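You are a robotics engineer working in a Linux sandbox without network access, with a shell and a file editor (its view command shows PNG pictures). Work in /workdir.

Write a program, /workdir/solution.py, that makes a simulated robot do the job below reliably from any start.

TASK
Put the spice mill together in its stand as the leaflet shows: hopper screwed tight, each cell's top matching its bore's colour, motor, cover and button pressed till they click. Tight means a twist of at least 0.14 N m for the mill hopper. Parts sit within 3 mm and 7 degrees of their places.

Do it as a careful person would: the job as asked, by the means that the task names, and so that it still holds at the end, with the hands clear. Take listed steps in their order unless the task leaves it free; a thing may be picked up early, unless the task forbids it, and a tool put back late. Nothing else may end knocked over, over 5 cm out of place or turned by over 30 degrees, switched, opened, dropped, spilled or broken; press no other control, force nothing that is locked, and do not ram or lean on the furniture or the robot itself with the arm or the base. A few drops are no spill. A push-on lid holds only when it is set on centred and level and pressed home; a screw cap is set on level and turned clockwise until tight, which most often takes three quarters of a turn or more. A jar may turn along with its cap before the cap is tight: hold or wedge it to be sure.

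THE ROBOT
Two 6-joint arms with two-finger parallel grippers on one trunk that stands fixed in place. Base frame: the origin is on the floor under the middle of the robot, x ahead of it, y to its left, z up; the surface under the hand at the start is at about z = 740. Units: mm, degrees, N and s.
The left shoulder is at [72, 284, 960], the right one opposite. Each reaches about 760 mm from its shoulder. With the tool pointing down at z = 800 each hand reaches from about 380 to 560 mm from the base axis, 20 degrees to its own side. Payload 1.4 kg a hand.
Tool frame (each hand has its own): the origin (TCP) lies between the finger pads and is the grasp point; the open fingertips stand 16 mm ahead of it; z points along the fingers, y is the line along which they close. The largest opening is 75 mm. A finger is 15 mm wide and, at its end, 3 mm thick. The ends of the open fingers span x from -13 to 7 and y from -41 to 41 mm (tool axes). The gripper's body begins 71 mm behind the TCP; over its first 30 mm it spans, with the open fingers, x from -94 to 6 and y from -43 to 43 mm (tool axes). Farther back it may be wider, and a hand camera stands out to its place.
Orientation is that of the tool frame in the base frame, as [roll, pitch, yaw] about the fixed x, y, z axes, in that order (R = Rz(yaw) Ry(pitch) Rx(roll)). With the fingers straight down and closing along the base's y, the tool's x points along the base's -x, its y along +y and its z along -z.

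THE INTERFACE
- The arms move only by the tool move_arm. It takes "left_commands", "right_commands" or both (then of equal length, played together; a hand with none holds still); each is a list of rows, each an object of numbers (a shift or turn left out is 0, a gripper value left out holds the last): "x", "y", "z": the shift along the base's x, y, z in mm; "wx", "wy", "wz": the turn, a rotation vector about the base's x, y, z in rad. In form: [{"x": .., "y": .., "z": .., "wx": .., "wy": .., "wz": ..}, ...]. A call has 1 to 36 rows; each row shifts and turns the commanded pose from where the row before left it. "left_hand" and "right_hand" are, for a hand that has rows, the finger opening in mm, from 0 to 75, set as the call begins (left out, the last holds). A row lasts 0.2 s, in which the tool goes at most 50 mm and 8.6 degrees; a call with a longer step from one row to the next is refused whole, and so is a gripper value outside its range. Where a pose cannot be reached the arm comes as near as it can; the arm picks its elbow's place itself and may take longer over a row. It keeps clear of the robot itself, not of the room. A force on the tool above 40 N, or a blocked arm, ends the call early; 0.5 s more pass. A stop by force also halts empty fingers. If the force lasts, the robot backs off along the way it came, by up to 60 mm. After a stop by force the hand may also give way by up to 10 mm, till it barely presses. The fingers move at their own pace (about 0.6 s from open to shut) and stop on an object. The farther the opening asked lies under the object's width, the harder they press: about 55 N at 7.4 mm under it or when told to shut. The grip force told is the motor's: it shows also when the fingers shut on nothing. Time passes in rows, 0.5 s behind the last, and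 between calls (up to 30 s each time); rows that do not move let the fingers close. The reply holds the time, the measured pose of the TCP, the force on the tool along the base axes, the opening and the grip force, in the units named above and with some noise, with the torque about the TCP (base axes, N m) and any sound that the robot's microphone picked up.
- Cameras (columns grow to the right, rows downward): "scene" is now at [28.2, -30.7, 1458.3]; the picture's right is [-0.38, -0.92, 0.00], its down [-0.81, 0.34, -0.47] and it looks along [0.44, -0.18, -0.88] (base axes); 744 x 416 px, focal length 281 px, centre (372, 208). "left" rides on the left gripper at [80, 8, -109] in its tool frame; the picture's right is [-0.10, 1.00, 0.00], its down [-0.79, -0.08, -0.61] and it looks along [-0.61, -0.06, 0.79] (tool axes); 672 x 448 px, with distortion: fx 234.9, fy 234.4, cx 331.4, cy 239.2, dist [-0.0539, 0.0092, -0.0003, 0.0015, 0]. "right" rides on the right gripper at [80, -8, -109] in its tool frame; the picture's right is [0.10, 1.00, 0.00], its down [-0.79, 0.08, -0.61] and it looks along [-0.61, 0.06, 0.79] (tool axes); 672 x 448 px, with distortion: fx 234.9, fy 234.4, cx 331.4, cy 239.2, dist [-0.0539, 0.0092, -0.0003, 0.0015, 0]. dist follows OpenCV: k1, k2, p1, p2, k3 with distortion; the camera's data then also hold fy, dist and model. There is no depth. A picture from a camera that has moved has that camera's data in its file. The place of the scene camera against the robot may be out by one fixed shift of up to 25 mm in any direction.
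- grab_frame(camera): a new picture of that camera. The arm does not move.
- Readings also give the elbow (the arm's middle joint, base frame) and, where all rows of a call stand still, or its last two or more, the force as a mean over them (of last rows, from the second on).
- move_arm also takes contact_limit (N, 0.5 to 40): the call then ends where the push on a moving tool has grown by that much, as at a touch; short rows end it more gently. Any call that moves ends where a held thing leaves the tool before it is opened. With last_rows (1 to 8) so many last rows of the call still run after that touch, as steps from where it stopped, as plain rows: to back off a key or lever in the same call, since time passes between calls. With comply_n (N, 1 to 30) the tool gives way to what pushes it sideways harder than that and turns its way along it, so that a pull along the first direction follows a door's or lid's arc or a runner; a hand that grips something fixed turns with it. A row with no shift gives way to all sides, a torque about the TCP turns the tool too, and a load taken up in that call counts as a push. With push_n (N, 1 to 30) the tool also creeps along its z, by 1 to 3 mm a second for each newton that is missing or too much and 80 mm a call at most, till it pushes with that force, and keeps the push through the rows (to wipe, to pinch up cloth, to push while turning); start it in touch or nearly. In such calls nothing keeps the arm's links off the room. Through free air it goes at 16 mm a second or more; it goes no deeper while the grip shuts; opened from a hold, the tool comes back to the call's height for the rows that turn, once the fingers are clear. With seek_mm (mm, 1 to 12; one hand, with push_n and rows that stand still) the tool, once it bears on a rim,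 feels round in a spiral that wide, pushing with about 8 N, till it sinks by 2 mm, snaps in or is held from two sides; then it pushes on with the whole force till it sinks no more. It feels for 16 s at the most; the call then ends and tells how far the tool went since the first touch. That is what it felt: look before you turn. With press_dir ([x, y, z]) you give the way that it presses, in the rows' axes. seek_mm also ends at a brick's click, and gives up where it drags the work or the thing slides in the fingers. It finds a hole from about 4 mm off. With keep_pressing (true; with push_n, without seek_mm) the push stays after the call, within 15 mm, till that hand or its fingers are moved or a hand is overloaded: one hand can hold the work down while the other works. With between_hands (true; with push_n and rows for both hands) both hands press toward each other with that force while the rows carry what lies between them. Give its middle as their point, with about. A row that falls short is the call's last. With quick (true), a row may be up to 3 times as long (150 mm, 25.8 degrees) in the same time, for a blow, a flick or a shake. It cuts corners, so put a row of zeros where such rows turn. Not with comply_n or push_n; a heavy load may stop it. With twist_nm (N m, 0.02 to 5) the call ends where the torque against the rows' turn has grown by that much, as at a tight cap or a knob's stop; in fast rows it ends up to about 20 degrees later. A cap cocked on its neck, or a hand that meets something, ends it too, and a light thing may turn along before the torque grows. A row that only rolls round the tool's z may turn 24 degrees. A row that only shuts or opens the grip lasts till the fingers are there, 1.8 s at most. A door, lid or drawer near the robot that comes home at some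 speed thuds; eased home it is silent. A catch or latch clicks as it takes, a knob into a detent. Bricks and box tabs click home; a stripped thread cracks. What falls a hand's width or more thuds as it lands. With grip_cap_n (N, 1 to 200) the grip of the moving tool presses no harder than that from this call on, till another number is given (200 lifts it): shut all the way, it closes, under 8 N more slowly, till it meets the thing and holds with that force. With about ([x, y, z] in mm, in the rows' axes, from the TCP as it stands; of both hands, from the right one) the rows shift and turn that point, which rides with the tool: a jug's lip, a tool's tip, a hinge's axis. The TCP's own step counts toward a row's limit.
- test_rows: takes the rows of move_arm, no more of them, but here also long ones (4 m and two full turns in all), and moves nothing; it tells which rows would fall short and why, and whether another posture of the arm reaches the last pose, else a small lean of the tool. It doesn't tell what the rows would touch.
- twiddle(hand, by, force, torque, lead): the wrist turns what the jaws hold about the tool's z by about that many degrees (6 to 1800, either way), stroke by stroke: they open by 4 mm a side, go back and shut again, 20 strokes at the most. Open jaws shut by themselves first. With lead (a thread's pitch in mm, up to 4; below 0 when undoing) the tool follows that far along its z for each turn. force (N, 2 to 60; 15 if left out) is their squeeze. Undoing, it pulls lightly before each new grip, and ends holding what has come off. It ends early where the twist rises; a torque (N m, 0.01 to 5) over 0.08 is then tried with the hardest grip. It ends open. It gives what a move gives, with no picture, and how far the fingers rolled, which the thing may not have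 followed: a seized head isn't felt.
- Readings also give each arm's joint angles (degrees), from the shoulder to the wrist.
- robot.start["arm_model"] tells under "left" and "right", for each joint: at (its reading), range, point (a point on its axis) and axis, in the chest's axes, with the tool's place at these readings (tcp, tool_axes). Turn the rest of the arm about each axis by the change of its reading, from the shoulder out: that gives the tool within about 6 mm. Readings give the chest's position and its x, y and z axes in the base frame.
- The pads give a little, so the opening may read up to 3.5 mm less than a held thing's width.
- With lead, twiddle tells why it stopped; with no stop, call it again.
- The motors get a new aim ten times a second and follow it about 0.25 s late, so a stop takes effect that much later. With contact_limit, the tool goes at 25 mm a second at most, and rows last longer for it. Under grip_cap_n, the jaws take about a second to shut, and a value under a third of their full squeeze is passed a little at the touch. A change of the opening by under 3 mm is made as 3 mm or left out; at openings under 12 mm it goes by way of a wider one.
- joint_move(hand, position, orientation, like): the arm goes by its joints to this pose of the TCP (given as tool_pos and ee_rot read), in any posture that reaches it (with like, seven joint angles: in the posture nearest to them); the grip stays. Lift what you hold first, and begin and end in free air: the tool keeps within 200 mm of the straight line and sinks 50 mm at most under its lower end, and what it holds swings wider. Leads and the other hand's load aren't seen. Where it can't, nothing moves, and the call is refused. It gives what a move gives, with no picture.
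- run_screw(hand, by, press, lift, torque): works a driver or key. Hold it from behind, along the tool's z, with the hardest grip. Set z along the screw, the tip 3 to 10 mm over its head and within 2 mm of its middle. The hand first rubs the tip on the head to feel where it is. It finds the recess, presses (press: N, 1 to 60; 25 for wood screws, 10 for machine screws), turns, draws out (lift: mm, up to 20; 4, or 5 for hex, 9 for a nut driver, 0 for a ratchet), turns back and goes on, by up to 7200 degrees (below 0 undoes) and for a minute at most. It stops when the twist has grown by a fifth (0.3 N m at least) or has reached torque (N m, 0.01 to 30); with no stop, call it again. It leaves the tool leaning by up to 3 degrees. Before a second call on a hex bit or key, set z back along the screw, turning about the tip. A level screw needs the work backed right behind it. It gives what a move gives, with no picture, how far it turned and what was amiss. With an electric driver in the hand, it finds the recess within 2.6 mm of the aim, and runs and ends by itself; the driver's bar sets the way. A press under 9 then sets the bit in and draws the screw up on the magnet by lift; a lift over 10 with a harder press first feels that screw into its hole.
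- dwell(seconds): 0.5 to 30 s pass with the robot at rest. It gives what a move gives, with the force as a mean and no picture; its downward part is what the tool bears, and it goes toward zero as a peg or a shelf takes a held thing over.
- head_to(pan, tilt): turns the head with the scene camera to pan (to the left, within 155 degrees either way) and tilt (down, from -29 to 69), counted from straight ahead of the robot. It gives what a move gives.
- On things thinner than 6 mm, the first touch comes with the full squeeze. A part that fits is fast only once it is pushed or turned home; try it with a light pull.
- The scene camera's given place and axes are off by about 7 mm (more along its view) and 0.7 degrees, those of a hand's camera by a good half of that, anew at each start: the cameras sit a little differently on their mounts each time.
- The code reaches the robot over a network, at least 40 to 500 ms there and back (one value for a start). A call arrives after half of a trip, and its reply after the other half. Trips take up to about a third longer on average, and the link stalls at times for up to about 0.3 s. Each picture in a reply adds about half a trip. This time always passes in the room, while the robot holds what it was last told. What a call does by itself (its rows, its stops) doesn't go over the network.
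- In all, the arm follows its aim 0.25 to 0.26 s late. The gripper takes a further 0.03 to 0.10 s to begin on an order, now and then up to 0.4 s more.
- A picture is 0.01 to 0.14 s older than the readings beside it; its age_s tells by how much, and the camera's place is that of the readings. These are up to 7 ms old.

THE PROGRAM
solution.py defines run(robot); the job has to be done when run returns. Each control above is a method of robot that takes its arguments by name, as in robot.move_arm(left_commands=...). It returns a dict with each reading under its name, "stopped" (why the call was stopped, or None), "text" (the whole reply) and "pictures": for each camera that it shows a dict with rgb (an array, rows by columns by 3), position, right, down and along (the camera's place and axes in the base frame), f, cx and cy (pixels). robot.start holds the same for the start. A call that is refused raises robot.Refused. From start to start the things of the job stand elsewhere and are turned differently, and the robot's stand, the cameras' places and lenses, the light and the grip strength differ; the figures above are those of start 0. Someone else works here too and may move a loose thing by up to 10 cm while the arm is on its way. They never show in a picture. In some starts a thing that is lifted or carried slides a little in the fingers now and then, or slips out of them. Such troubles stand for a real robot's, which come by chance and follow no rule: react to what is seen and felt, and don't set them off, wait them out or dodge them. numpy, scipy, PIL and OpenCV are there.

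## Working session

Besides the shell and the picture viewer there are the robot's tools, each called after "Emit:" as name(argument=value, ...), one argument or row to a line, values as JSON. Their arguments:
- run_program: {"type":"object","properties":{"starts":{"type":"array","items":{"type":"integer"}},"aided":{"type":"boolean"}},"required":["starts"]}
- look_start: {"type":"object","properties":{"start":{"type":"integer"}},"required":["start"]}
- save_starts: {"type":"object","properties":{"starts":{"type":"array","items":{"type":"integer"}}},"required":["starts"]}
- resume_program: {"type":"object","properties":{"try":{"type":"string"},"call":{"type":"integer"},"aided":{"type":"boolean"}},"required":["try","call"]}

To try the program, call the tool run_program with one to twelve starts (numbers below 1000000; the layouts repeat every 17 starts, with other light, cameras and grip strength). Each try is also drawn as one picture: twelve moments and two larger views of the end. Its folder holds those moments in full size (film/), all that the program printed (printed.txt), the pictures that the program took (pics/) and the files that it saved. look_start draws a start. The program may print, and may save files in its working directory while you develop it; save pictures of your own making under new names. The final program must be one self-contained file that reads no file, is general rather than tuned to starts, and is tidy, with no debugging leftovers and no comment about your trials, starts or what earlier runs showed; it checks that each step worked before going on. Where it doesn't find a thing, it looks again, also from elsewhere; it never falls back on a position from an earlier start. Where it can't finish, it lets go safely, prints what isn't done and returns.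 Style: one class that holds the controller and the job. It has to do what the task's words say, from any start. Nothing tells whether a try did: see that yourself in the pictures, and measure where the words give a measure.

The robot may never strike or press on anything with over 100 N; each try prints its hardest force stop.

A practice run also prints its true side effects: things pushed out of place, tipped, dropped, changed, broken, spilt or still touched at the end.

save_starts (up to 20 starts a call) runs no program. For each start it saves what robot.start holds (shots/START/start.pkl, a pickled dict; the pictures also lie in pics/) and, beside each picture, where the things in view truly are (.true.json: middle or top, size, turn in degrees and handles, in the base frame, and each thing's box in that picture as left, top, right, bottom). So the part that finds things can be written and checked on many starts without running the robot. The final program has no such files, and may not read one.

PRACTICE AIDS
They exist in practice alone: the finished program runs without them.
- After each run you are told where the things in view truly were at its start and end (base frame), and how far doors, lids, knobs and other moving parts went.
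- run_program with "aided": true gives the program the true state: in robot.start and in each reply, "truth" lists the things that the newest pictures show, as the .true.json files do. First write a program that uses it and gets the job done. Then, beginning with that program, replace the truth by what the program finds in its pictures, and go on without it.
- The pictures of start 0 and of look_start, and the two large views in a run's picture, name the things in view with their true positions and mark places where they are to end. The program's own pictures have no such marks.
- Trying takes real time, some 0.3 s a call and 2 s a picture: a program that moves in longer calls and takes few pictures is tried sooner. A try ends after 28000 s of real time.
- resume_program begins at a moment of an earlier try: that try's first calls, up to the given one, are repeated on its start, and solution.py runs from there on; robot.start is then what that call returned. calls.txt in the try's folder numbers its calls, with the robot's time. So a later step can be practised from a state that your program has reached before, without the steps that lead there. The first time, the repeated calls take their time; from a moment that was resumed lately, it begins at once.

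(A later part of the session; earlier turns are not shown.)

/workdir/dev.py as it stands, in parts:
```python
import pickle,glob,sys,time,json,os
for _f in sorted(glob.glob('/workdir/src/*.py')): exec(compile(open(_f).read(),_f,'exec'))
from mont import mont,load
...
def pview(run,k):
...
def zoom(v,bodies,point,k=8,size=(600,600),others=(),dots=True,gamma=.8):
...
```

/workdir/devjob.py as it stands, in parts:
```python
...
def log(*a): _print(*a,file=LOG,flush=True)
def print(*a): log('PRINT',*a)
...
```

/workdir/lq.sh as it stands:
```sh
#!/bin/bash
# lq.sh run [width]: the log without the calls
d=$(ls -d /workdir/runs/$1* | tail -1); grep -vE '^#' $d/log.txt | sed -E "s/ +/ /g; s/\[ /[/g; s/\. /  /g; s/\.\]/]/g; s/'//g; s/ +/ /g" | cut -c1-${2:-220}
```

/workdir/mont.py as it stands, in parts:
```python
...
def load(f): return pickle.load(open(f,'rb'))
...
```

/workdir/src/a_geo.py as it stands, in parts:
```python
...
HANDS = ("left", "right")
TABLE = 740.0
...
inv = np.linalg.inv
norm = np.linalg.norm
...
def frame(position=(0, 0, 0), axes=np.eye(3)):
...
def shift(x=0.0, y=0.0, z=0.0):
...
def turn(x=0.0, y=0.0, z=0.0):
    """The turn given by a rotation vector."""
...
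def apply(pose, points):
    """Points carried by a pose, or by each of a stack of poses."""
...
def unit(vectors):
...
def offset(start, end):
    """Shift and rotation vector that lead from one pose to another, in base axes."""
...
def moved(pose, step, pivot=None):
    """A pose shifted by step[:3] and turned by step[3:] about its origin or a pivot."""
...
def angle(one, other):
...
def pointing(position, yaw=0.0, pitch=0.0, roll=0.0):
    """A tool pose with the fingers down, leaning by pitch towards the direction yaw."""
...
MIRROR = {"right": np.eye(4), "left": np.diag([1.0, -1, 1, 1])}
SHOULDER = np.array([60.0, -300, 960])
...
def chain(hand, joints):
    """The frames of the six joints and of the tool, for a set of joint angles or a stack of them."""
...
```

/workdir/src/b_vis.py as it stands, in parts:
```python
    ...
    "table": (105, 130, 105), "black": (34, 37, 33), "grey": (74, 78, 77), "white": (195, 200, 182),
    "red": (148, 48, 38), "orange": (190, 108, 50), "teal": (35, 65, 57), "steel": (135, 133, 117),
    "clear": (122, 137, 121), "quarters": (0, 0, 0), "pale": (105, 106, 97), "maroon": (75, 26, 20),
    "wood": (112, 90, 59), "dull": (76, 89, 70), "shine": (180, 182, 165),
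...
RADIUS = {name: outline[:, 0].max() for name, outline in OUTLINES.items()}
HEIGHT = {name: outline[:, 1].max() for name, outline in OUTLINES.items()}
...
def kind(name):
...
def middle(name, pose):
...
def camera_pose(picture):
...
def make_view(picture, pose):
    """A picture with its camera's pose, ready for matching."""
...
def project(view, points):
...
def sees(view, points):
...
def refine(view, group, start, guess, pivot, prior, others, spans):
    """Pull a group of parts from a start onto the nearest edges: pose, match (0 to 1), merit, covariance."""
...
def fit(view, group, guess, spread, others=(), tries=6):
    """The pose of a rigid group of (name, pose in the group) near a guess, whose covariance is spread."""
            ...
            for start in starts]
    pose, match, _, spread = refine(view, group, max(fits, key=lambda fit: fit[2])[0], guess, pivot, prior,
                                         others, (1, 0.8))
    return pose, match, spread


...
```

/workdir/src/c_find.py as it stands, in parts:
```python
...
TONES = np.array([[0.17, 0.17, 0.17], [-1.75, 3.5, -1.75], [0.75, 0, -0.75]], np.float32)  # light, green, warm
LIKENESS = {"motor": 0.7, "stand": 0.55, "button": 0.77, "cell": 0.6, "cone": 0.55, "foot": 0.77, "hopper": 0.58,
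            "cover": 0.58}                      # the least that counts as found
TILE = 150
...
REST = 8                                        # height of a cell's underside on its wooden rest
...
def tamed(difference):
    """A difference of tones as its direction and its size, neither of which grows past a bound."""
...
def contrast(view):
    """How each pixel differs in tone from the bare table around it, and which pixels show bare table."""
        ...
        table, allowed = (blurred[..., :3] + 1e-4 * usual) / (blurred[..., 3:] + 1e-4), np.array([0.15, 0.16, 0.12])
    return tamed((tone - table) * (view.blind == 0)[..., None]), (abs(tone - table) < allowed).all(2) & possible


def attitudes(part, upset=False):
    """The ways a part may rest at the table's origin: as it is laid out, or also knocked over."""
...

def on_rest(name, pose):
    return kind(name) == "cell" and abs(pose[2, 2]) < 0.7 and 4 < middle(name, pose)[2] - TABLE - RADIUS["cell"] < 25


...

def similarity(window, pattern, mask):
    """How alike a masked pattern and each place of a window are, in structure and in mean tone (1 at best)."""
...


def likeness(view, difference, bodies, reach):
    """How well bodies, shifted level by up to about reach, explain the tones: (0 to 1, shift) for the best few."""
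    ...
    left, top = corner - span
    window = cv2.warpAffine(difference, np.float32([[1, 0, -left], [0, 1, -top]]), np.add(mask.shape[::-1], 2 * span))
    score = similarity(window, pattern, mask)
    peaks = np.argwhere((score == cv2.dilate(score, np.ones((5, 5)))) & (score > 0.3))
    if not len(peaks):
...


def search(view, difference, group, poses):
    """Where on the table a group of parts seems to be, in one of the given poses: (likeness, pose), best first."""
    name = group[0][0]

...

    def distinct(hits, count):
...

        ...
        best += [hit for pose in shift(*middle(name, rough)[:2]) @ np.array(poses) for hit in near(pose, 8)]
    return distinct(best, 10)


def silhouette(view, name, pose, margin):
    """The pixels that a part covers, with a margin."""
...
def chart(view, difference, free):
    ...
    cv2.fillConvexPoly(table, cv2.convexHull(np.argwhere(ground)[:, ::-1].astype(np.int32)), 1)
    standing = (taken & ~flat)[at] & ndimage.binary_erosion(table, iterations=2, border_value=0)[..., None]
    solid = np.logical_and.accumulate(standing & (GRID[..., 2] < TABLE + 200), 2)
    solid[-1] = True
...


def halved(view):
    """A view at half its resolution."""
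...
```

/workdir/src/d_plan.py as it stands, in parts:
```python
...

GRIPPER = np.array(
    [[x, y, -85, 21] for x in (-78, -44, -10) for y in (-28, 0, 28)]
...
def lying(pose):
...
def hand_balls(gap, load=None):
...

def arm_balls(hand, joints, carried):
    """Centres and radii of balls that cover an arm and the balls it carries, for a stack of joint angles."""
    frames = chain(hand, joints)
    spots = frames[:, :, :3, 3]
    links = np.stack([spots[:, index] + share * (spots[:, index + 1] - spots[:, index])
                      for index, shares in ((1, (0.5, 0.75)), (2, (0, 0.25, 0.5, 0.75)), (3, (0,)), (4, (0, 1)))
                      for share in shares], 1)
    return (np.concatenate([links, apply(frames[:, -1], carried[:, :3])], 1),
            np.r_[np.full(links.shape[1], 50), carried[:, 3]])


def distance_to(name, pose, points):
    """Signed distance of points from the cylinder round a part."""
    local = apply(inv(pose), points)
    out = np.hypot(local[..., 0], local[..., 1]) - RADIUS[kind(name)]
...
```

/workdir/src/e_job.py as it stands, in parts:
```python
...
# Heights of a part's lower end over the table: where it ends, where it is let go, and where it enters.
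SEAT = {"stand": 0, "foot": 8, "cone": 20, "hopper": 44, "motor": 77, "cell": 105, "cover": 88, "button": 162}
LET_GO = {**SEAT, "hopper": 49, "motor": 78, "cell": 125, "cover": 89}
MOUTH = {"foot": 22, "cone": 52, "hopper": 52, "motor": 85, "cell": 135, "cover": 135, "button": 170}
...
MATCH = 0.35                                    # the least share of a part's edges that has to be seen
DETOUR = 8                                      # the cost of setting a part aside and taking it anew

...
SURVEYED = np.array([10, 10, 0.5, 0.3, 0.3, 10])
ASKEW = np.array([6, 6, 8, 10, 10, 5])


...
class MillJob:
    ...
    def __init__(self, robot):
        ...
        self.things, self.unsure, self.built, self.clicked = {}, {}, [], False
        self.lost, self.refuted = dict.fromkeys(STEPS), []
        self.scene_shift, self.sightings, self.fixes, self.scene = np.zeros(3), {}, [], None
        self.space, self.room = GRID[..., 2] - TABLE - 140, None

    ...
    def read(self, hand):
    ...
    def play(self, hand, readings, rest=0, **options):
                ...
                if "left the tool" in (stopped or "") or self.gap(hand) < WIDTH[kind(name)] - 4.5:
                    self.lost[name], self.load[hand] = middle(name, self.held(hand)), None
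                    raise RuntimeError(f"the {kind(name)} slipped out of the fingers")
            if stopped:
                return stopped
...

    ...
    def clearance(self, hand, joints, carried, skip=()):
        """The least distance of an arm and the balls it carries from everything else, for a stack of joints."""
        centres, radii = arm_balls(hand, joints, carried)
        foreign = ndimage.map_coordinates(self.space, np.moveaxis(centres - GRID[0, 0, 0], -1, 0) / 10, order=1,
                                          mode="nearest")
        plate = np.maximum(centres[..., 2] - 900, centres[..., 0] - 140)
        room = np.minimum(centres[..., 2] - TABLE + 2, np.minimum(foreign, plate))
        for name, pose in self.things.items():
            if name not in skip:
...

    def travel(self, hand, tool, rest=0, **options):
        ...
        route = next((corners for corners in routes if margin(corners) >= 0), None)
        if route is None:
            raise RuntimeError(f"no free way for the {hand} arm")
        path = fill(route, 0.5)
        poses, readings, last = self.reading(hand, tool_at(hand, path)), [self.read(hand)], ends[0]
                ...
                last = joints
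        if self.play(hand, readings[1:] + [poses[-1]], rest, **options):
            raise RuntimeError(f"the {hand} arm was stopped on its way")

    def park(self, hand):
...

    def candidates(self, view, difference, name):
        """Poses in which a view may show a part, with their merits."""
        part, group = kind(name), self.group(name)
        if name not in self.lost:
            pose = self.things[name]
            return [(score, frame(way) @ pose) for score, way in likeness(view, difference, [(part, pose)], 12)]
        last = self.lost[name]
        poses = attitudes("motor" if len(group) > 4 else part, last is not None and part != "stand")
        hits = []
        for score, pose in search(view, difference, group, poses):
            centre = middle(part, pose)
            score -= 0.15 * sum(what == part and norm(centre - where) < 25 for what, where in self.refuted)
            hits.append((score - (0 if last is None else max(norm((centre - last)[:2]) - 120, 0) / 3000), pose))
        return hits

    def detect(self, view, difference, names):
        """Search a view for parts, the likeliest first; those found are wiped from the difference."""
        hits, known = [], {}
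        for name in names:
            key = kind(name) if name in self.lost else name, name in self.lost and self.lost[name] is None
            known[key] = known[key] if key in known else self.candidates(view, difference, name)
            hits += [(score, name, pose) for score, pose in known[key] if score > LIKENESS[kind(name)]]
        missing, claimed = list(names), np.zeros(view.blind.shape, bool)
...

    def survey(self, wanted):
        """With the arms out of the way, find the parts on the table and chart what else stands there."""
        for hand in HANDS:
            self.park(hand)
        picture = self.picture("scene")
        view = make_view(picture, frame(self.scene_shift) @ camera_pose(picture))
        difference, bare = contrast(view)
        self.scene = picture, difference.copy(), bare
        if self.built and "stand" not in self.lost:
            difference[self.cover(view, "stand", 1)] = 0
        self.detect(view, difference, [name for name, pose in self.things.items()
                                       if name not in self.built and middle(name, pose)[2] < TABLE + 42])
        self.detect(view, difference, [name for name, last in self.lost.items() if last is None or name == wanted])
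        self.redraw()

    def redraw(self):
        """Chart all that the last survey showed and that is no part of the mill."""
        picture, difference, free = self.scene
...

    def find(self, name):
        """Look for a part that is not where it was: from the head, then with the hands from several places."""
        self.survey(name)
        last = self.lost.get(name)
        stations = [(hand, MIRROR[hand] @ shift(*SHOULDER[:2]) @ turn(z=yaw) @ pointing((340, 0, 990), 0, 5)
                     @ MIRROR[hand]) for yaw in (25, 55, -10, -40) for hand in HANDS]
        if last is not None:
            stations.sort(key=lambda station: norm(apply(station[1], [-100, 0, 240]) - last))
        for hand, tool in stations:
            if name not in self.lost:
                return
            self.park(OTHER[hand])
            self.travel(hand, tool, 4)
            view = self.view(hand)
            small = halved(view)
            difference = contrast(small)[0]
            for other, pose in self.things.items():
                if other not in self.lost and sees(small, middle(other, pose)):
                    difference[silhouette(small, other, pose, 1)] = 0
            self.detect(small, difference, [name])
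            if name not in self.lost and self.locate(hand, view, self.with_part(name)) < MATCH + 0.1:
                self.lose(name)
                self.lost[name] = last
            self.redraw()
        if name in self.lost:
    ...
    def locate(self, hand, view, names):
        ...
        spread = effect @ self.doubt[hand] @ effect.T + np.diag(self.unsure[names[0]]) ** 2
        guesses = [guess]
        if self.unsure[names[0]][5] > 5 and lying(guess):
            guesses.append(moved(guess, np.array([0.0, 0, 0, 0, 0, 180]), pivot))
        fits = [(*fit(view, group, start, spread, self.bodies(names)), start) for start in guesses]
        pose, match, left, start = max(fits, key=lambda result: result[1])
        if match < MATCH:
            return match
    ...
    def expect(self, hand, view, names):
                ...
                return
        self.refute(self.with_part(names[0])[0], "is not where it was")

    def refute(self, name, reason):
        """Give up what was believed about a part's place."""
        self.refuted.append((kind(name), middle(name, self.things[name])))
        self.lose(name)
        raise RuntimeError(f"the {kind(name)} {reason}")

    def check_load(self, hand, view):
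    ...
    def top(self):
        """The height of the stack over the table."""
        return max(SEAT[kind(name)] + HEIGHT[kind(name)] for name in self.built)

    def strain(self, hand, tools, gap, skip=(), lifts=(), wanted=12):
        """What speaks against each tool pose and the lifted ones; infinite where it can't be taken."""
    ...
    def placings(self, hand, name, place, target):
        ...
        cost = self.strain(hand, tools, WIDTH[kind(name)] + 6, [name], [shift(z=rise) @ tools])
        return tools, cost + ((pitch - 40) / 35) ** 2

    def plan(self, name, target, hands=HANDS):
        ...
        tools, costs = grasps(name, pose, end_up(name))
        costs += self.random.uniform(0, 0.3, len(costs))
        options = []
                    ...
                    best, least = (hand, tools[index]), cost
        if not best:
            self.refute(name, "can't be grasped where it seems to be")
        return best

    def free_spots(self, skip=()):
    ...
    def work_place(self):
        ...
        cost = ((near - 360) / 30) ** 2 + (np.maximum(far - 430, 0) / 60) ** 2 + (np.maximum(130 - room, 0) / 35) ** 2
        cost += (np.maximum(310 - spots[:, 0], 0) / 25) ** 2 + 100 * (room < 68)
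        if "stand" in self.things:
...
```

```bash
cd /workdir && cat > tmp/ed.py <<'E'
def edit(path, *pairs):
    s=open(path).read()
    for a,b in zip(pairs[::2],pairs[1::2]):
        assert s.count(a)==1,(s.count(a),a)
        s=s.replace(a,b)
    open(path,'w').write(s)
def method(path,name,text):
    "replace a method/function"
    import re
    s=open(path).read()
    m=re.search(r'^( *)def '+name+r'\(.*?(?=^\1(?:def |# -{5})|^\S|\Z)' if text.startswith(' ') else r'^()def '+name+r'\(.*?(?=^\n\n\S|\Z)',s,re.S|re.M); assert m,name
    tail='\n' if text.startswith(' ') and m.end()<len(s) else ''
    open(path,'w').write(s[:m.start()]+text.rstrip('\n')+'\n'+tail+s[m.end():])
B,C,D,E=('/workdir/src/'+n for n in ('b_vis.py','c_find.py','d_plan.py','e_job.py'))
E
cat > tmp/p1.py <<'EOF'
exec(open('/workdir/tmp/ed.py').read())
edit(B,'"teal": (35, 65, 57)','"teal": (42, 68, 60)','"clear": (122, 137, 121)','"clear": (118, 133, 118)',
'''    pose, match, _, spread = refine(view, group, max(fits, key=lambda fit: fit[2])[0], guess, pivot, prior,
                                         others, (1, 0.8))
''','''    best = max(fits, key=lambda result: result[2])[0]
    pose, match, _, spread = refine(view, group, best, guess, pivot, prior, others, (1, 0.8))
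''')
method(D,'arm_balls','''def arm_balls(hand, joints, carried):
    """Centres and radii of balls that cover an arm and the balls it carries, for a stack of joint angles."""
    frames = chain(hand, joints)
    sets = [*ARM.items(), (6, carried)]
    return (np.concatenate([apply(frames[:, link], balls[:, :3]) for link, balls in sets], 1),
            np.concatenate([balls[:, 3] for _, balls in sets]))


def distance_to_body(points):
    """Signed distance of points from the table and the robot's base plate, shoulders and neck."""
    x, y, z = np.moveaxis(points, -1, 0)
    return np.minimum.reduce([z - TABLE + 2, np.maximum(z - 858, x - 168), np.hypot(x, y) - 45,
                              np.maximum(np.hypot(x - SHOULDER[0], abs(y) + SHOULDER[1]) - 75, z - 1000)])
''')
edit(D,'''GRIPPER = np.array(''','''# Balls (x, y, z, radius) that cover the links, each in the frame of its joint, and the gripper in the tool frame.
ARM = {1: np.array([[0, 0, 190, 50], [0, 0, 264, 50]]),
       2: np.array([[-15 * step, 0, 61 * step, 50] for step in (1, 2, 3, 4)]),
       3: np.array([[0, 0, 74, 45], [-45, 0, 74, 34], [-75, 0, 74, 34]]),
       4: np.array([[0, 35, 0, 45]])}
GRIPPER = np.array(''')
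edit(E,'''        plate = np.maximum(centres[..., 2] - 900, centres[..., 0] - 140)
        room = np.minimum(centres[..., 2] - TABLE + 2, np.minimum(foreign, plate))
''','''        room = np.minimum(distance_to_body(centres), foreign)
''')
edit(C,'''def on_rest(name, pose):''','''def variants(name, pose, flips):
    """The poses that are easily mistaken for this one: end for end, and for the motor turned about its axis."""
    centre = shift(z=HEIGHT[kind(name)] / 2)
    return [pose @ centre @ turn(x=flip) @ turn(z=spin) @ inv(centre)
            for flip in (0, 180)[:1 + flips] for spin in range(0, 180, 20 if name == "motor" else 180)]


def on_rest(name, pose):''',
'''def search(view, difference, group, poses):''','''def rated(view, group, score, pose):
    """A likeness joined with how well the edges fit there, and the pose at which they do."""
    pose, match, _ = fit(view, group, pose, np.diag([3, 3, 0.01, 0.01, 0.01, 5]) ** 2, tries=1)
    return 0.6 * score + 0.4 * match, pose


def search(view, difference, group, poses):''',
'''(likeness, pose), best first."""''','''(merit, pose) pairs."""''',
'''    return distinct(best, 10)''','''    return [rated(view, group, *hit) for hit in distinct(best, 10)]''')
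EOF
python tmp/p1.py; cat > tmp/h3.py <<'E'
exec(open('dev.py').read())
from multiprocessing import Pool
D=load('tmp/sdata2.pkl')
def hidden(tag,v,n,q):
    if tag[0]!='s' or not tag[1].isdigit(): return False
    st=load(f'shots/{tag[1:]}/start.pkl'); yy,xx=np.nonzero(silhouette(v,n,q,2))
    for h in HANDS:
        C,R=arm_balls(h,np.delete(st[h+'_joint angles'],2)[None],hand_balls(75)); u=project(v,C[0]); r=(R+14)*v.focal[0]/np.maximum((C[0]-v.eye)@v.pose[:3,2],20)
        if (np.hypot(xx[:,None]-u[:,0],yy[:,None]-u[:,1])<r).any(1).mean()>0.1: return True
    return False
def one(i):
    tag,pic,cam,T=D[i]; v=make_view(pic,cam); df0,bare=contrast(v); out=[]
    for kn in LIKENESS:
        df=df0.copy()
        for n,q in T:
            if n!=kn: df[silhouette(v,n,q,1)]=0
        Q=[q for n,q in T if n==kn and middle(n,q)[2]<775 and (kn not in('foot',) or q[2,3]<743)]
        if not Q or (kn=='stand' and len(T)<10): continue
        H=search(v,df,[(kn,np.eye(4))],attitudes(kn))
        f=max([s for s,P in H if min(norm(middle(kn,P)-middle(kn,q)) for q in Q)>40]+[0])
        for q in Q:
            if not hidden(tag,v,kn,q): out.append((kn,tag,max([s for s,P in H if norm(middle(kn,P)-middle(kn,q))<24]+[0]),f))
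    return out
with Pool(2) as p: R=sum(p.map(one,range(len(D))),[])
for kn in LIKENESS:
    X=[r for r in R if r[0]==kn]; A=np.array([r[2:] for r in X])*100
    print(kn,len(X),'true med %.0f false med %.0f max %.0f'%(*np.median(A,0),A[:,1].max()),' '.join(f'{X[i][1]}:{A[i,0]:.0f}/{A[i,1]:.0f}' for i in np.argsort(A[:,0])[:8]))
E
export OMP_NUM_THREADS=1; time python tmp/h3.py
```

```text
motor 37 true med 84 false med 45 max 52 s27:73/40 s13:74/42 s30:75/46 s10:77/46 s2:77/40 s10:78/47 start6:80/46 s12:81/38
stand 38 true med 84 false med 34 max 43 start1:0/35 start7:0/33 s15:71/35 start6:77/29 s18:77/31 s31:78/33 s15:79/33 s9:81/34
button 43 true med 92 false med 51 max 57 s16:78/49 s33:88/49 s22:88/52 s15:88/49 s15:88/54 s0:89/49 start7:90/57 start7:90/55
cell 169 true med 79 false med 47 max 56 start7:58/48 start7:61/56 s22:67/44 start7:68/56 s31:68/40 s0:69/42 start0:69/41 start7:69/56
cone 29 true med 81 false med 37 max 49 s10:42/38 s10:50/37 s27:50/33 s22:72/37 s32:73/41 s6:76/30 s23:76/33 s31:77/36
foot 30 true med 82 false med 54 max 58 s12:70/54 s16:75/54 s5:78/50 s18:78/49 s32:78/54 s11:79/55 s25:80/48 s31:81/56
hopper 33 true med 67 false med 45 max 53 s18:55/39 start1:56/47 s1:56/47 s1:57/47 start1:58/47 s31:62/50 start7:62/51 start4:62/45
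cover 37 true med 76 false med 54 max 60 s33:67/52 start6:68/55 start6:69/55 s14:70/49 s6:71/46 s10:72/53 s18:73/44 s22:73/54
real	7m11.427s
user	13m56.469s
sys	0m0.762s
```

```bash
cd /workdir && python - <<'E'
exec(open('dev.py').read())
D=load('tmp/sdata2.pkl'); out=[]
for tag,pic,cam,T in D:
    if tag in('s10','s27'):
        v=make_view(pic,cam); q=dict(T)['cone']; out.append(zoom(v,[('cone',q)],middle('cone',q),5,(350,350),dots=False))
    if tag in('start7',) and len(out)<5:
        v=make_view(pic,cam); q=dict(T)['cell']; out.append(zoom(v,[('cone',q)],middle('cell',q),4,(350,350),dots=False))
cv2.imwrite('tmp/a.png',np.hstack(out))
E
```

```text
(no output)
```

View /workdir/tmp/a.png

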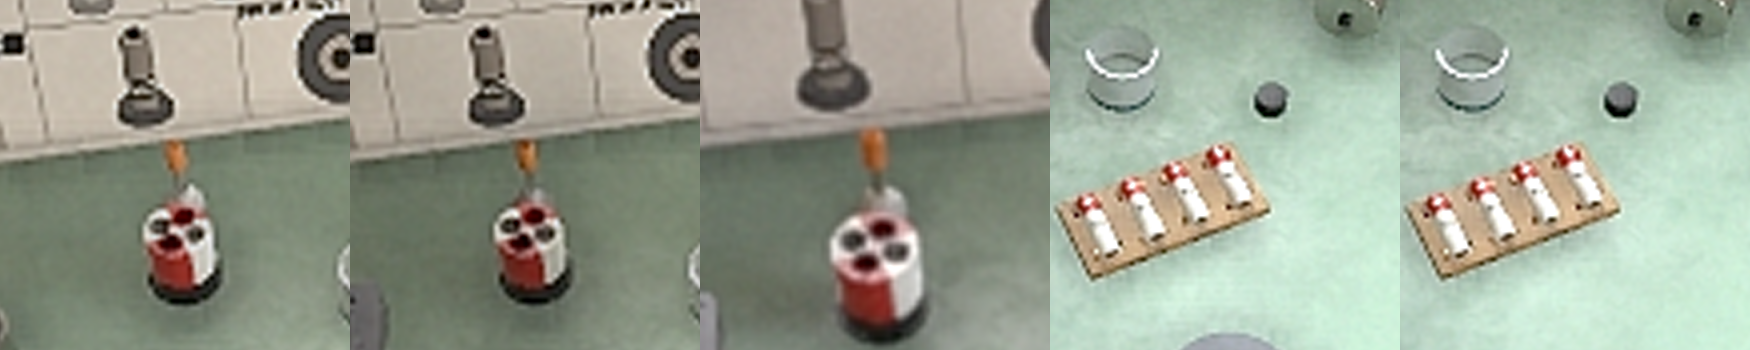

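```bash
cd /workdir && cat > tmp/p2.py <<'EOF'
exec(open('/workdir/tmp/ed.py').read())
method(C,'similarity','''def similarity(window, usable, pattern, mask):
    """How alike a masked pattern and the usable pixels at each place of a window are (1 at best)."""
    def correlate(image, kernel):
        return cv2.matchTemplate(image, kernel, cv2.TM_CCORR)

    window, pattern = window * usable[..., None], pattern * mask[..., None]
    area = correlate(usable, mask) + 1
    seen = np.dstack([correlate(layer, mask) / area for layer in cv2.split(window)])
    drawn = np.dstack([correlate(usable, layer) / area for layer in cv2.split(pattern)])
    power = (correlate((window ** 2).sum(2), mask) + correlate(usable, (pattern ** 2).sum(2))) / area
    common = correlate(window, pattern) / area - (seen * drawn).sum(2)
    spread = power - (seen ** 2 + drawn ** 2).sum(2) + 2 * ((seen - drawn) ** 2).sum(2)
    return 2 * common / (spread + 0.01) * np.clip(1.25 * area / mask.sum(), 0, 1)
''')
edit(C,'''    window = cv2.warpAffine(difference, np.float32([[1, 0, -left], [0, 1, -top]]), np.add(mask.shape[::-1], 2 * span))
    score = similarity(window, pattern, mask)
''','''    cut = np.float32([[1, 0, -left], [0, 1, -top]]), np.add(mask.shape[::-1], 2 * span)
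    usable = cv2.warpAffine(1 - view.blind, *cut).astype(np.float32)
    score = similarity(cv2.warpAffine(difference, *cut), usable, pattern, mask)
''',
'''LIKENESS = {"motor": 0.7, "stand": 0.55, "button": 0.77, "cell": 0.6, "cone": 0.55, "foot": 0.77, "hopper": 0.58,
            "cover": 0.58}                      # the least that counts as found''',
'''MERIT = {"motor": 0.62, "stand": 0.58, "button": 0.7, "cell": 0.58, "cone": 0.55, "foot": 0.66, "hopper": 0.55,
         "cover": 0.64}                         # the least that counts as found''',
'''    return tamed((tone - table) * (view.blind == 0)[..., None]), (abs''','''    return tamed(tone - table), (abs''',
'''    return [rated(view, group, *hit) for hit in distinct(best, 10)]''','''    return [rated(view, group, *hit) for hit in distinct(best, 7)]''')

edit(E,'''SEAT = {"stand": 0, "foot": 8, "cone": 20, "hopper": 44, "motor": 77, "cell": 105, "cover": 88, "button": 162}
LET_GO = {**SEAT, "hopper": 49, "motor": 78, "cell": 125, "cover": 89}''',
'''SEAT = {"stand": 0, "foot": 8, "cone": 20, "hopper": 44, "motor": 77, "cell0": 105, "cell1": 105, "cell2": 101,
        "cell3": 101, "cover": 88, "button": 162}
LET_GO = {"foot": 8, "cone": 20, "hopper": 49, "motor": 78, "cell": 125, "cover": 89, "button": 164}''',
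'''DETOUR = 8 ''','''TRIES = 10                                      # how often a step is begun at most
DETOUR = 8 ''',
'''ASKEW = np.array([6, 6, 8, 10, 10, 5])''','''ASKEW = np.array([6, 6, 8, 10, 10, 5])
FALLEN = np.array([10, 10, 1, 3, 3, 12])''',
'''        self.lost, self.refuted = dict.fromkeys(STEPS), []
''','''        self.lost, self.refuted, self.fallen, self.failures = dict.fromkeys(STEPS), [], set(), 0
''',
'''                    self.lost[name], self.load[hand] = middle(name, self.held(hand)), None
''','''                    self.lost[name], self.load[hand] = middle(name, self.held(hand)), None
                    self.fallen.add(name)
''',
'''        if route is None:
''','''        if route is None:
            self.line(hand, shift(z=40) @ self.actual(hand), pace=6, contact_limit=10)
''',
'''        if self.play(hand, readings[1:] + [poses[-1]], rest, **options):
            raise RuntimeError(f"the {hand} arm was stopped on its way")
''','''        stopped = self.play(hand, readings[1:] + [poses[-1]], rest, **options)
        if stopped or norm(offset(self.read(hand), poses[-1])[:3]) > 40:
            raise RuntimeError(f"the {hand} arm did not get where it was sent")
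''',
'''        return max(SEAT[kind(name)] + HEIGHT[kind(name)] for name in self.built)''','''        return max(SEAT[name] + HEIGHT[kind(name)] for name in self.built)''',
'''np.maximum(310 - spots[:, 0], 0)''','''np.maximum(330 - spots[:, 0], 0)''',
'''        return tools, cost + ((pitch - 40) / 35) ** 2''','''        return tools, cost + ((pitch - 40) / 35) ** 2 + self.whim(len(tools))''',
'''        costs += self.random.uniform(0, 0.3, len(costs))''','''        costs += self.whim(len(costs))''',
'''    def strain(self''','''    def whim(self, count):
        """Random costs that grow with each failure, so that a step is not tried the same way again."""
        return self.random.uniform(0, 0.2 + min(self.failures, 4), count)

    def strain(self''',
'''        if not best:
            self.refute(name, "can't be grasped where it seems to be")
''','''        if not best:
            self.study(name, "left" if pose[1, 3] > 0 else "right")
            raise RuntimeError(f"no way to grasp the {kind(name)}")
''',
'''        guesses = [guess]
        if self.unsure[names[0]][5] > 5 and lying(guess):
            guesses.append(moved(guess, np.array([0.0, 0, 0, 0, 0, 180]), pivot))
        fits = [(*fit(view, group, start, spread, self.bodies(names)), start) for start in guesses]
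        pose, match, left, start = max(fits, key=lambda result: result[1])
''','''        guesses = [guess]
        if self.unsure[names[0]][5] > 5 and names[0] not in self.built:
            guesses = variants(names[0], guess, lying(guess) or names[0] in self.fallen)
        fits = [(*fit(view, group, start, spread, self.bodies(names)), start) for start in guesses]
        pose, match, left, start = max(fits, key=lambda result: result[1])
''',
'''        self.refute(self.with_part(names[0])[0], "is not where it was")

    def refute(self, name, reason):
        """Give up what was believed about a part's place."""
        self.refuted.append((kind(name), middle(name, self.things[name])))
        self.lose(name)
        raise RuntimeError(f"the {kind(name)} {reason}")
''','''        name = self.with_part(names[0])[0]
        self.refuted.append((kind(name), self.things[name]))
        self.lose(name)
        raise RuntimeError(f"the {kind(name)} is not where it seemed to be")

    def study(self, name, hand):
        """Measure a part from close by with a hand's camera."""
        self.park(OTHER[hand])
        if self.watch(hand, middle(name, self.things[name]) + [0, 0, 25]):
            self.expect(hand, self.view(hand), self.with_part(name))
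''')
method(E,'candidates','''    def candidates(self, view, difference, name):
        """Poses in which a view may show a part, with their merits."""
        part, group = kind(name), self.group(name)
        if name not in self.lost:
            pose = self.things[name]
            return [rated(view, group, score, frame(way) @ pose)
                    for score, way in likeness(view, difference, [(part, pose)], 12)[:1]]
        last = self.lost[name]
        usual = attitudes("motor" if len(group) > 4 else part)
        hits = search(view, difference, group, usual)
        if last is not None and name not in self.built:
            hits += [(merit - 0.1 * (name not in self.fallen), pose)
                     for merit, pose in search(view, difference, group, upset(part))]

        def objection(pose):
            centre = middle(part, pose)
            far = 0 if last is None else max(norm((centre - last)[:2]) - 120, 0) / 5000
            return far + sum(0.06 + 0.1 * (angle(pose[:3, 2], other[:3, 2]) < 30) for what, other in self.refuted
                             if what == part and norm(centre - middle(part, other)) < 30)

        return [(merit - objection(pose), pose) for merit, pose in hits]
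''')
method(E,'detect','''    def detect(self, view, difference, names, leniency=0.0):
        """Search a view for parts, the likeliest first; the view turns blind where they are found."""
        hits, known = [], {}
        for name in names:
            key = kind(name) if name in self.lost and self.lost[name] is None else name
            known[key] = known[key] if key in known else self.candidates(view, difference, name)
            hits += [(merit, name, pose) for merit, pose in known[key] if merit > MERIT[kind(name)] - leniency]
        missing = list(names)
        for _, name, pose in sorted(hits, key=lambda hit: -hit[0]):
            mask = silhouette(view, name, pose, 1)
            if name in missing and mask.any() and view.blind[mask].mean() < 0.45:
                missing.remove(name)
                self.put(name, pose, FALLEN if name in self.fallen else SURVEYED)
                view.blind[self.cover(view, name, 1)] = 1
                if not view.lens.any():
                    self.sightings[name] = view.eye - self.scene_shift, unit(middle(name, pose) - view.eye)
        for name in missing:
            if name not in self.lost:
                self.lose(name)
''')
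method(E,'survey','''    def survey(self, wanted):
        """With the arms out of the way, find the parts on the table and chart what else stands there."""
        for hand in HANDS:
            self.park(hand)
        picture = self.picture("scene")
        view = make_view(picture, frame(self.scene_shift) @ camera_pose(picture))
        difference, bare = contrast(view)
        self.scene = picture, difference, bare
        if self.built and "stand" not in self.lost:
            view.blind[self.cover(view, "stand", 1)] = 1
        self.detect(view, difference, [name for name, pose in self.things.items()
                                       if name not in self.built and middle(name, pose)[2] < TABLE + 44], 0.08)
        self.detect(view, difference, [name for name, last in self.lost.items() if last is None or name == wanted])
        if wanted in self.lost:
            self.detect(view, difference, [wanted], 0.1)
        self.redraw()
''')
method(E,'find','''    def find(self, name):
        """Look for a part that is not where it was: from the head, then with the hands from several places."""
        self.survey(name)
        last = self.lost.get(name)
        stations = [(hand, MIRROR[hand] @ shift(*SHOULDER[:2]) @ turn(z=yaw) @ pointing((340, 0, 990), 0, 5)
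                     @ MIRROR[hand]) for yaw in (25, 55, -10, -40) for hand in HANDS]
        if last is not None:
            stations.sort(key=lambda station: norm(apply(station[1], [-100, 0, 240]) - last))
        for hand, tool in stations:
            if name not in self.lost:
                return
            self.park(OTHER[hand])
            self.travel(hand, shift(*self.random.uniform(-25, 25, 2)) @ tool, 4)
            view = halved(self.view(hand))
            difference = contrast(view)[0]
            for other, pose in self.things.items():
                if other not in self.lost and sees(view, middle(other, pose)):
                    view.blind[silhouette(view, other, pose, 1)] = 1
            self.detect(view, difference, [name], 0.02 * min(self.failures, 5))
            self.redraw()
        if name in self.lost:
            self.lost[name] = np.array([450.0, 0, TABLE]) if last is None else last
            raise RuntimeError(f"the {kind(name)} is nowhere to be seen")
''')
method(C,'attitudes','''def standing(part):
    return [shift(z=TABLE) @ turn(z=yaw) for yaw in range(0, 180, 20 if part == "motor" else 180)]


def toppled(part):
    return [shift(z=TABLE + RADIUS[part]) @ turn(z=yaw) @ turn(y=90) @ shift(z=-HEIGHT[part] / 2)
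            for yaw in range(0, 360, 15)]


def attitudes(part):
    """The ways a part may rest at the table's origin as it is laid out."""
    if part == "cell":
        return [shift(z=REST) @ pose for pose in toppled(part)]
    return toppled(part) if part == "cover" else standing(part)


def upset(part):
    """The other ways it may rest there."""
    inverted = [shift(z=TABLE + HEIGHT[part]) @ turn(x=180)]
    return inverted + standing(part) * (part in ("cell", "cover")) + toppled(part) * (part not in ("stand", "cover"))
''')
edit(C,'''    standing = (taken & ~flat)[at]''','''    raised = (taken & ~flat)[at]''','''accumulate(standing &''','''accumulate(raised &''')
EOF
python tmp/p2.py; sed -i 's/LIKENESS/MERIT/g; s/df\[silhouette(v,n,q,1)\]=0/v.blind[silhouette(v,n,q,1)]=1/; s/df=df0.copy()/df=df0; v=make_view(pic,cam)/' tmp/h3.py; export OMP_NUM_THREADS=1; (time python tmp/h3.py) > tmp/h3.out 2>&1 &
grep -n "def insert" src/e_job.py; ./lq.sh 035_start3 170 | grep -A12 "STEP button" | head -8; ./lq.sh 035_start3 170 | grep -E "PROUD|SINK" | tail -6
```

```text
664:    def insert(self, name):
STEP button_491 real 838 cpu 84
 DETECT 0s scene lost [] button [502 113] [5.4 3.4 0 ]
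 plan button left pitch 20 yaw -20 1.6s
 locate left [button] m 0.78 moved [0.8 -0.7 -0.2] axis [0 0 57.3] truth [497 110 747] t0 y0.0 est-truth [6.2 2.7 -0.2] err [1.2 -1.4 6.2 -1.7 -2.8 4 ]
 plan button left pitch 20 yaw -10 1.0s
 locate left [button] m 0.84 moved [-0 -0.4 -0 ] axis [0.1 -0 57.3] truth [497 110 747] t0 y0.0 est-truth [6.2 2.3 -0.3] err [1.3 -1 6.7 -1.9 -3.2 4 ]
 load button m 0.73 (0.73 0.75) change [0.8 -0.3 -0.6 -0 0 0 ] axis [0.2 0 57.3] truth [488 111 800] t0 y-1.0 est-truth [5.8 2.6 0.6]
 locate left [cover] m 0.68 moved [0.5 -0.5 0.1] axis [-0.1 -0.1 57.3] truth [316 68 869] t0 y-129.0 est-truth [5.5 2.6 -0.9] err [-0.5 -2.4 3.9 -2 -2.1 4 ]
 SINK needed 13.6 gone 12.6
 PROUD cell3 -2.0 m 0.57 tilt 0.8 truth [328 64 866] t180 y152.0 est-truth [4.2 3 3.1]
 SINK needed 50.1 gone 51.1
 PROUD cover 1.0 m 0.60 tilt 1.2 truth [316 68 870] t0 y-129.0 est-truth [5.8 2.1 -1.1]
 SINK needed 10.8 gone 10.5
 PROUD button 2.3 m 0.78 tilt 1.0 truth [316 68 911] t0 y-28.0 est-truth [5.4 2.9 -3.3]
```

```bash
cd /workdir && python - <<'E'
import re,glob,collections,numpy as np
A=collections.defaultdict(list);F=collections.defaultdict(list)
for f in glob.glob('runs/035*/log.txt'):
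    L=open(f).read().split('\n'); built=False
    for i,l in enumerate(L):
        m=re.search(r"locate \w+ \['(\w+?)\d?'\] m ([\d.]+).*truth \[([^\]]*)\].*est-truth \[([^\]]*)\]",l)
        if m:
            z=float(m.group(3).split()[2]); e=np.linalg.norm([float(x) for x in m.group(4).split()])
            k=m.group(1)+('^' if z>790 else '')
            (A if e<25 else F)[k].append(float(m.group(2)))
        elif re.search(r"locate \w+ \['(\w+?)\d?'\] m ([\d.]+)",l):
            m=re.search(r"locate \w+ \['(\w+?)\d?'\] m ([\d.]+)",l); F[m.group(1)].append(float(m.group(2)))
for k in A: print(k,len(A[k]),np.sort(A[k])[:6],np.median(A[k]),'false',np.sort(F[k])[::-1][:8])
E
```

```text
stand 98 [0.42 0.44 0.47 0.51 0.52 0.52] 0.68 false []
foot 18 [0.5  0.51 0.51 0.51 0.51 0.51] 0.55 false []
cone 16 [0.6  0.64 0.65 0.65 0.68 0.69] 0.725 false []
hopper 30 [0.27 0.31 0.32 0.37 0.37 0.37] 0.435 false [0.51 0.51 0.32 0.3 ]
motor 14 [0.62 0.66 0.67 0.69 0.7  0.75] 0.765 false []
cell 97 [0.68 0.7  0.71 0.72 0.72 0.74] 0.85 false []
motor^ 396 [0.48 0.51 0.52 0.52 0.52 0.53] 0.67 false []
cover 12 [0.43 0.5  0.5  0.51 0.51 0.53] 0.54 false [0.67 0.65 0.59 0.59 0.45 0.45 0.43 0.43]
button 6 [0.78 0.84 0.88 0.9  0.92 0.92] 0.89 false []
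cover^ 15 [0.57 0.67 0.68 0.68 0.68 0.68] 0.69 false []
```

```bash
cd /workdir && cat > tmp/f6.py <<'E'
exec(open('dev.py').read())
kn=sys.argv[1]; out=[]
for d in sorted(glob.glob('runs/035*')):
    got=0
    for f in sorted(glob.glob(d+'/p*.pkl')):
        x=load(f)
        if not x['step'].startswith(kn) or x['load'][x['hand']] or x['load'][OTHER[x['hand']]]: continue
        F=[t for t in x['fits'] if len(t['group'])==1 and t['group'][0][0]==kn and norm(t['pose'][:3,3]-t['cam'][:3,3])<215 and t['pose'][2,3]<775]
        if not F: continue
        t=max(F,key=lambda t:t['match']); v,_=pview(d[5:],x['k']); v.pose=t['cam']; v.eye=v.pose[:3,3]
        P,m,_=fit(v,t['group'],t['guess'],t['spread'],t['others'])
        a=zoom(v,[(kn,P)],middle(kn,P),2.6,(290,290),others=t['others']); cv2.putText(a,'%s %d %.2f>%.2f'%(d[-1],x['k'],t['match'],m),(3,15),0,.5,(255,255,255)); out.append((m,a))
out.sort(key=lambda o:o[0]); print(np.array([o[0] for o in out])); out=[o[1] for o in out[:int(sys.argv[2])]]
cv2.imwrite('tmp/%s.png'%kn,np.hstack(out))
E
export OMP_NUM_THREADS=1; for k in hopper foot cover; do python tmp/f6.py $k 6; done; python -c "
import cv2,numpy as np
cv2.imwrite('tmp/a.png',np.vstack([cv2.imread('tmp/%s.png'%k) for k in ('hopper','foot','cover')]))"
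```

```text
[0.26 0.27 0.31 0.55 0.59 0.59 0.64 0.64 0.76 0.77 0.79 0.84]
[0.5  0.51 0.51 0.51 0.51 0.54 0.55 0.55 0.57 0.57 0.59 0.6  0.6  0.61]
[0.25 0.29 0.33 0.43 0.5  0.5  0.51 0.51 0.55 0.56 0.56 0.56 0.64 0.64]
```

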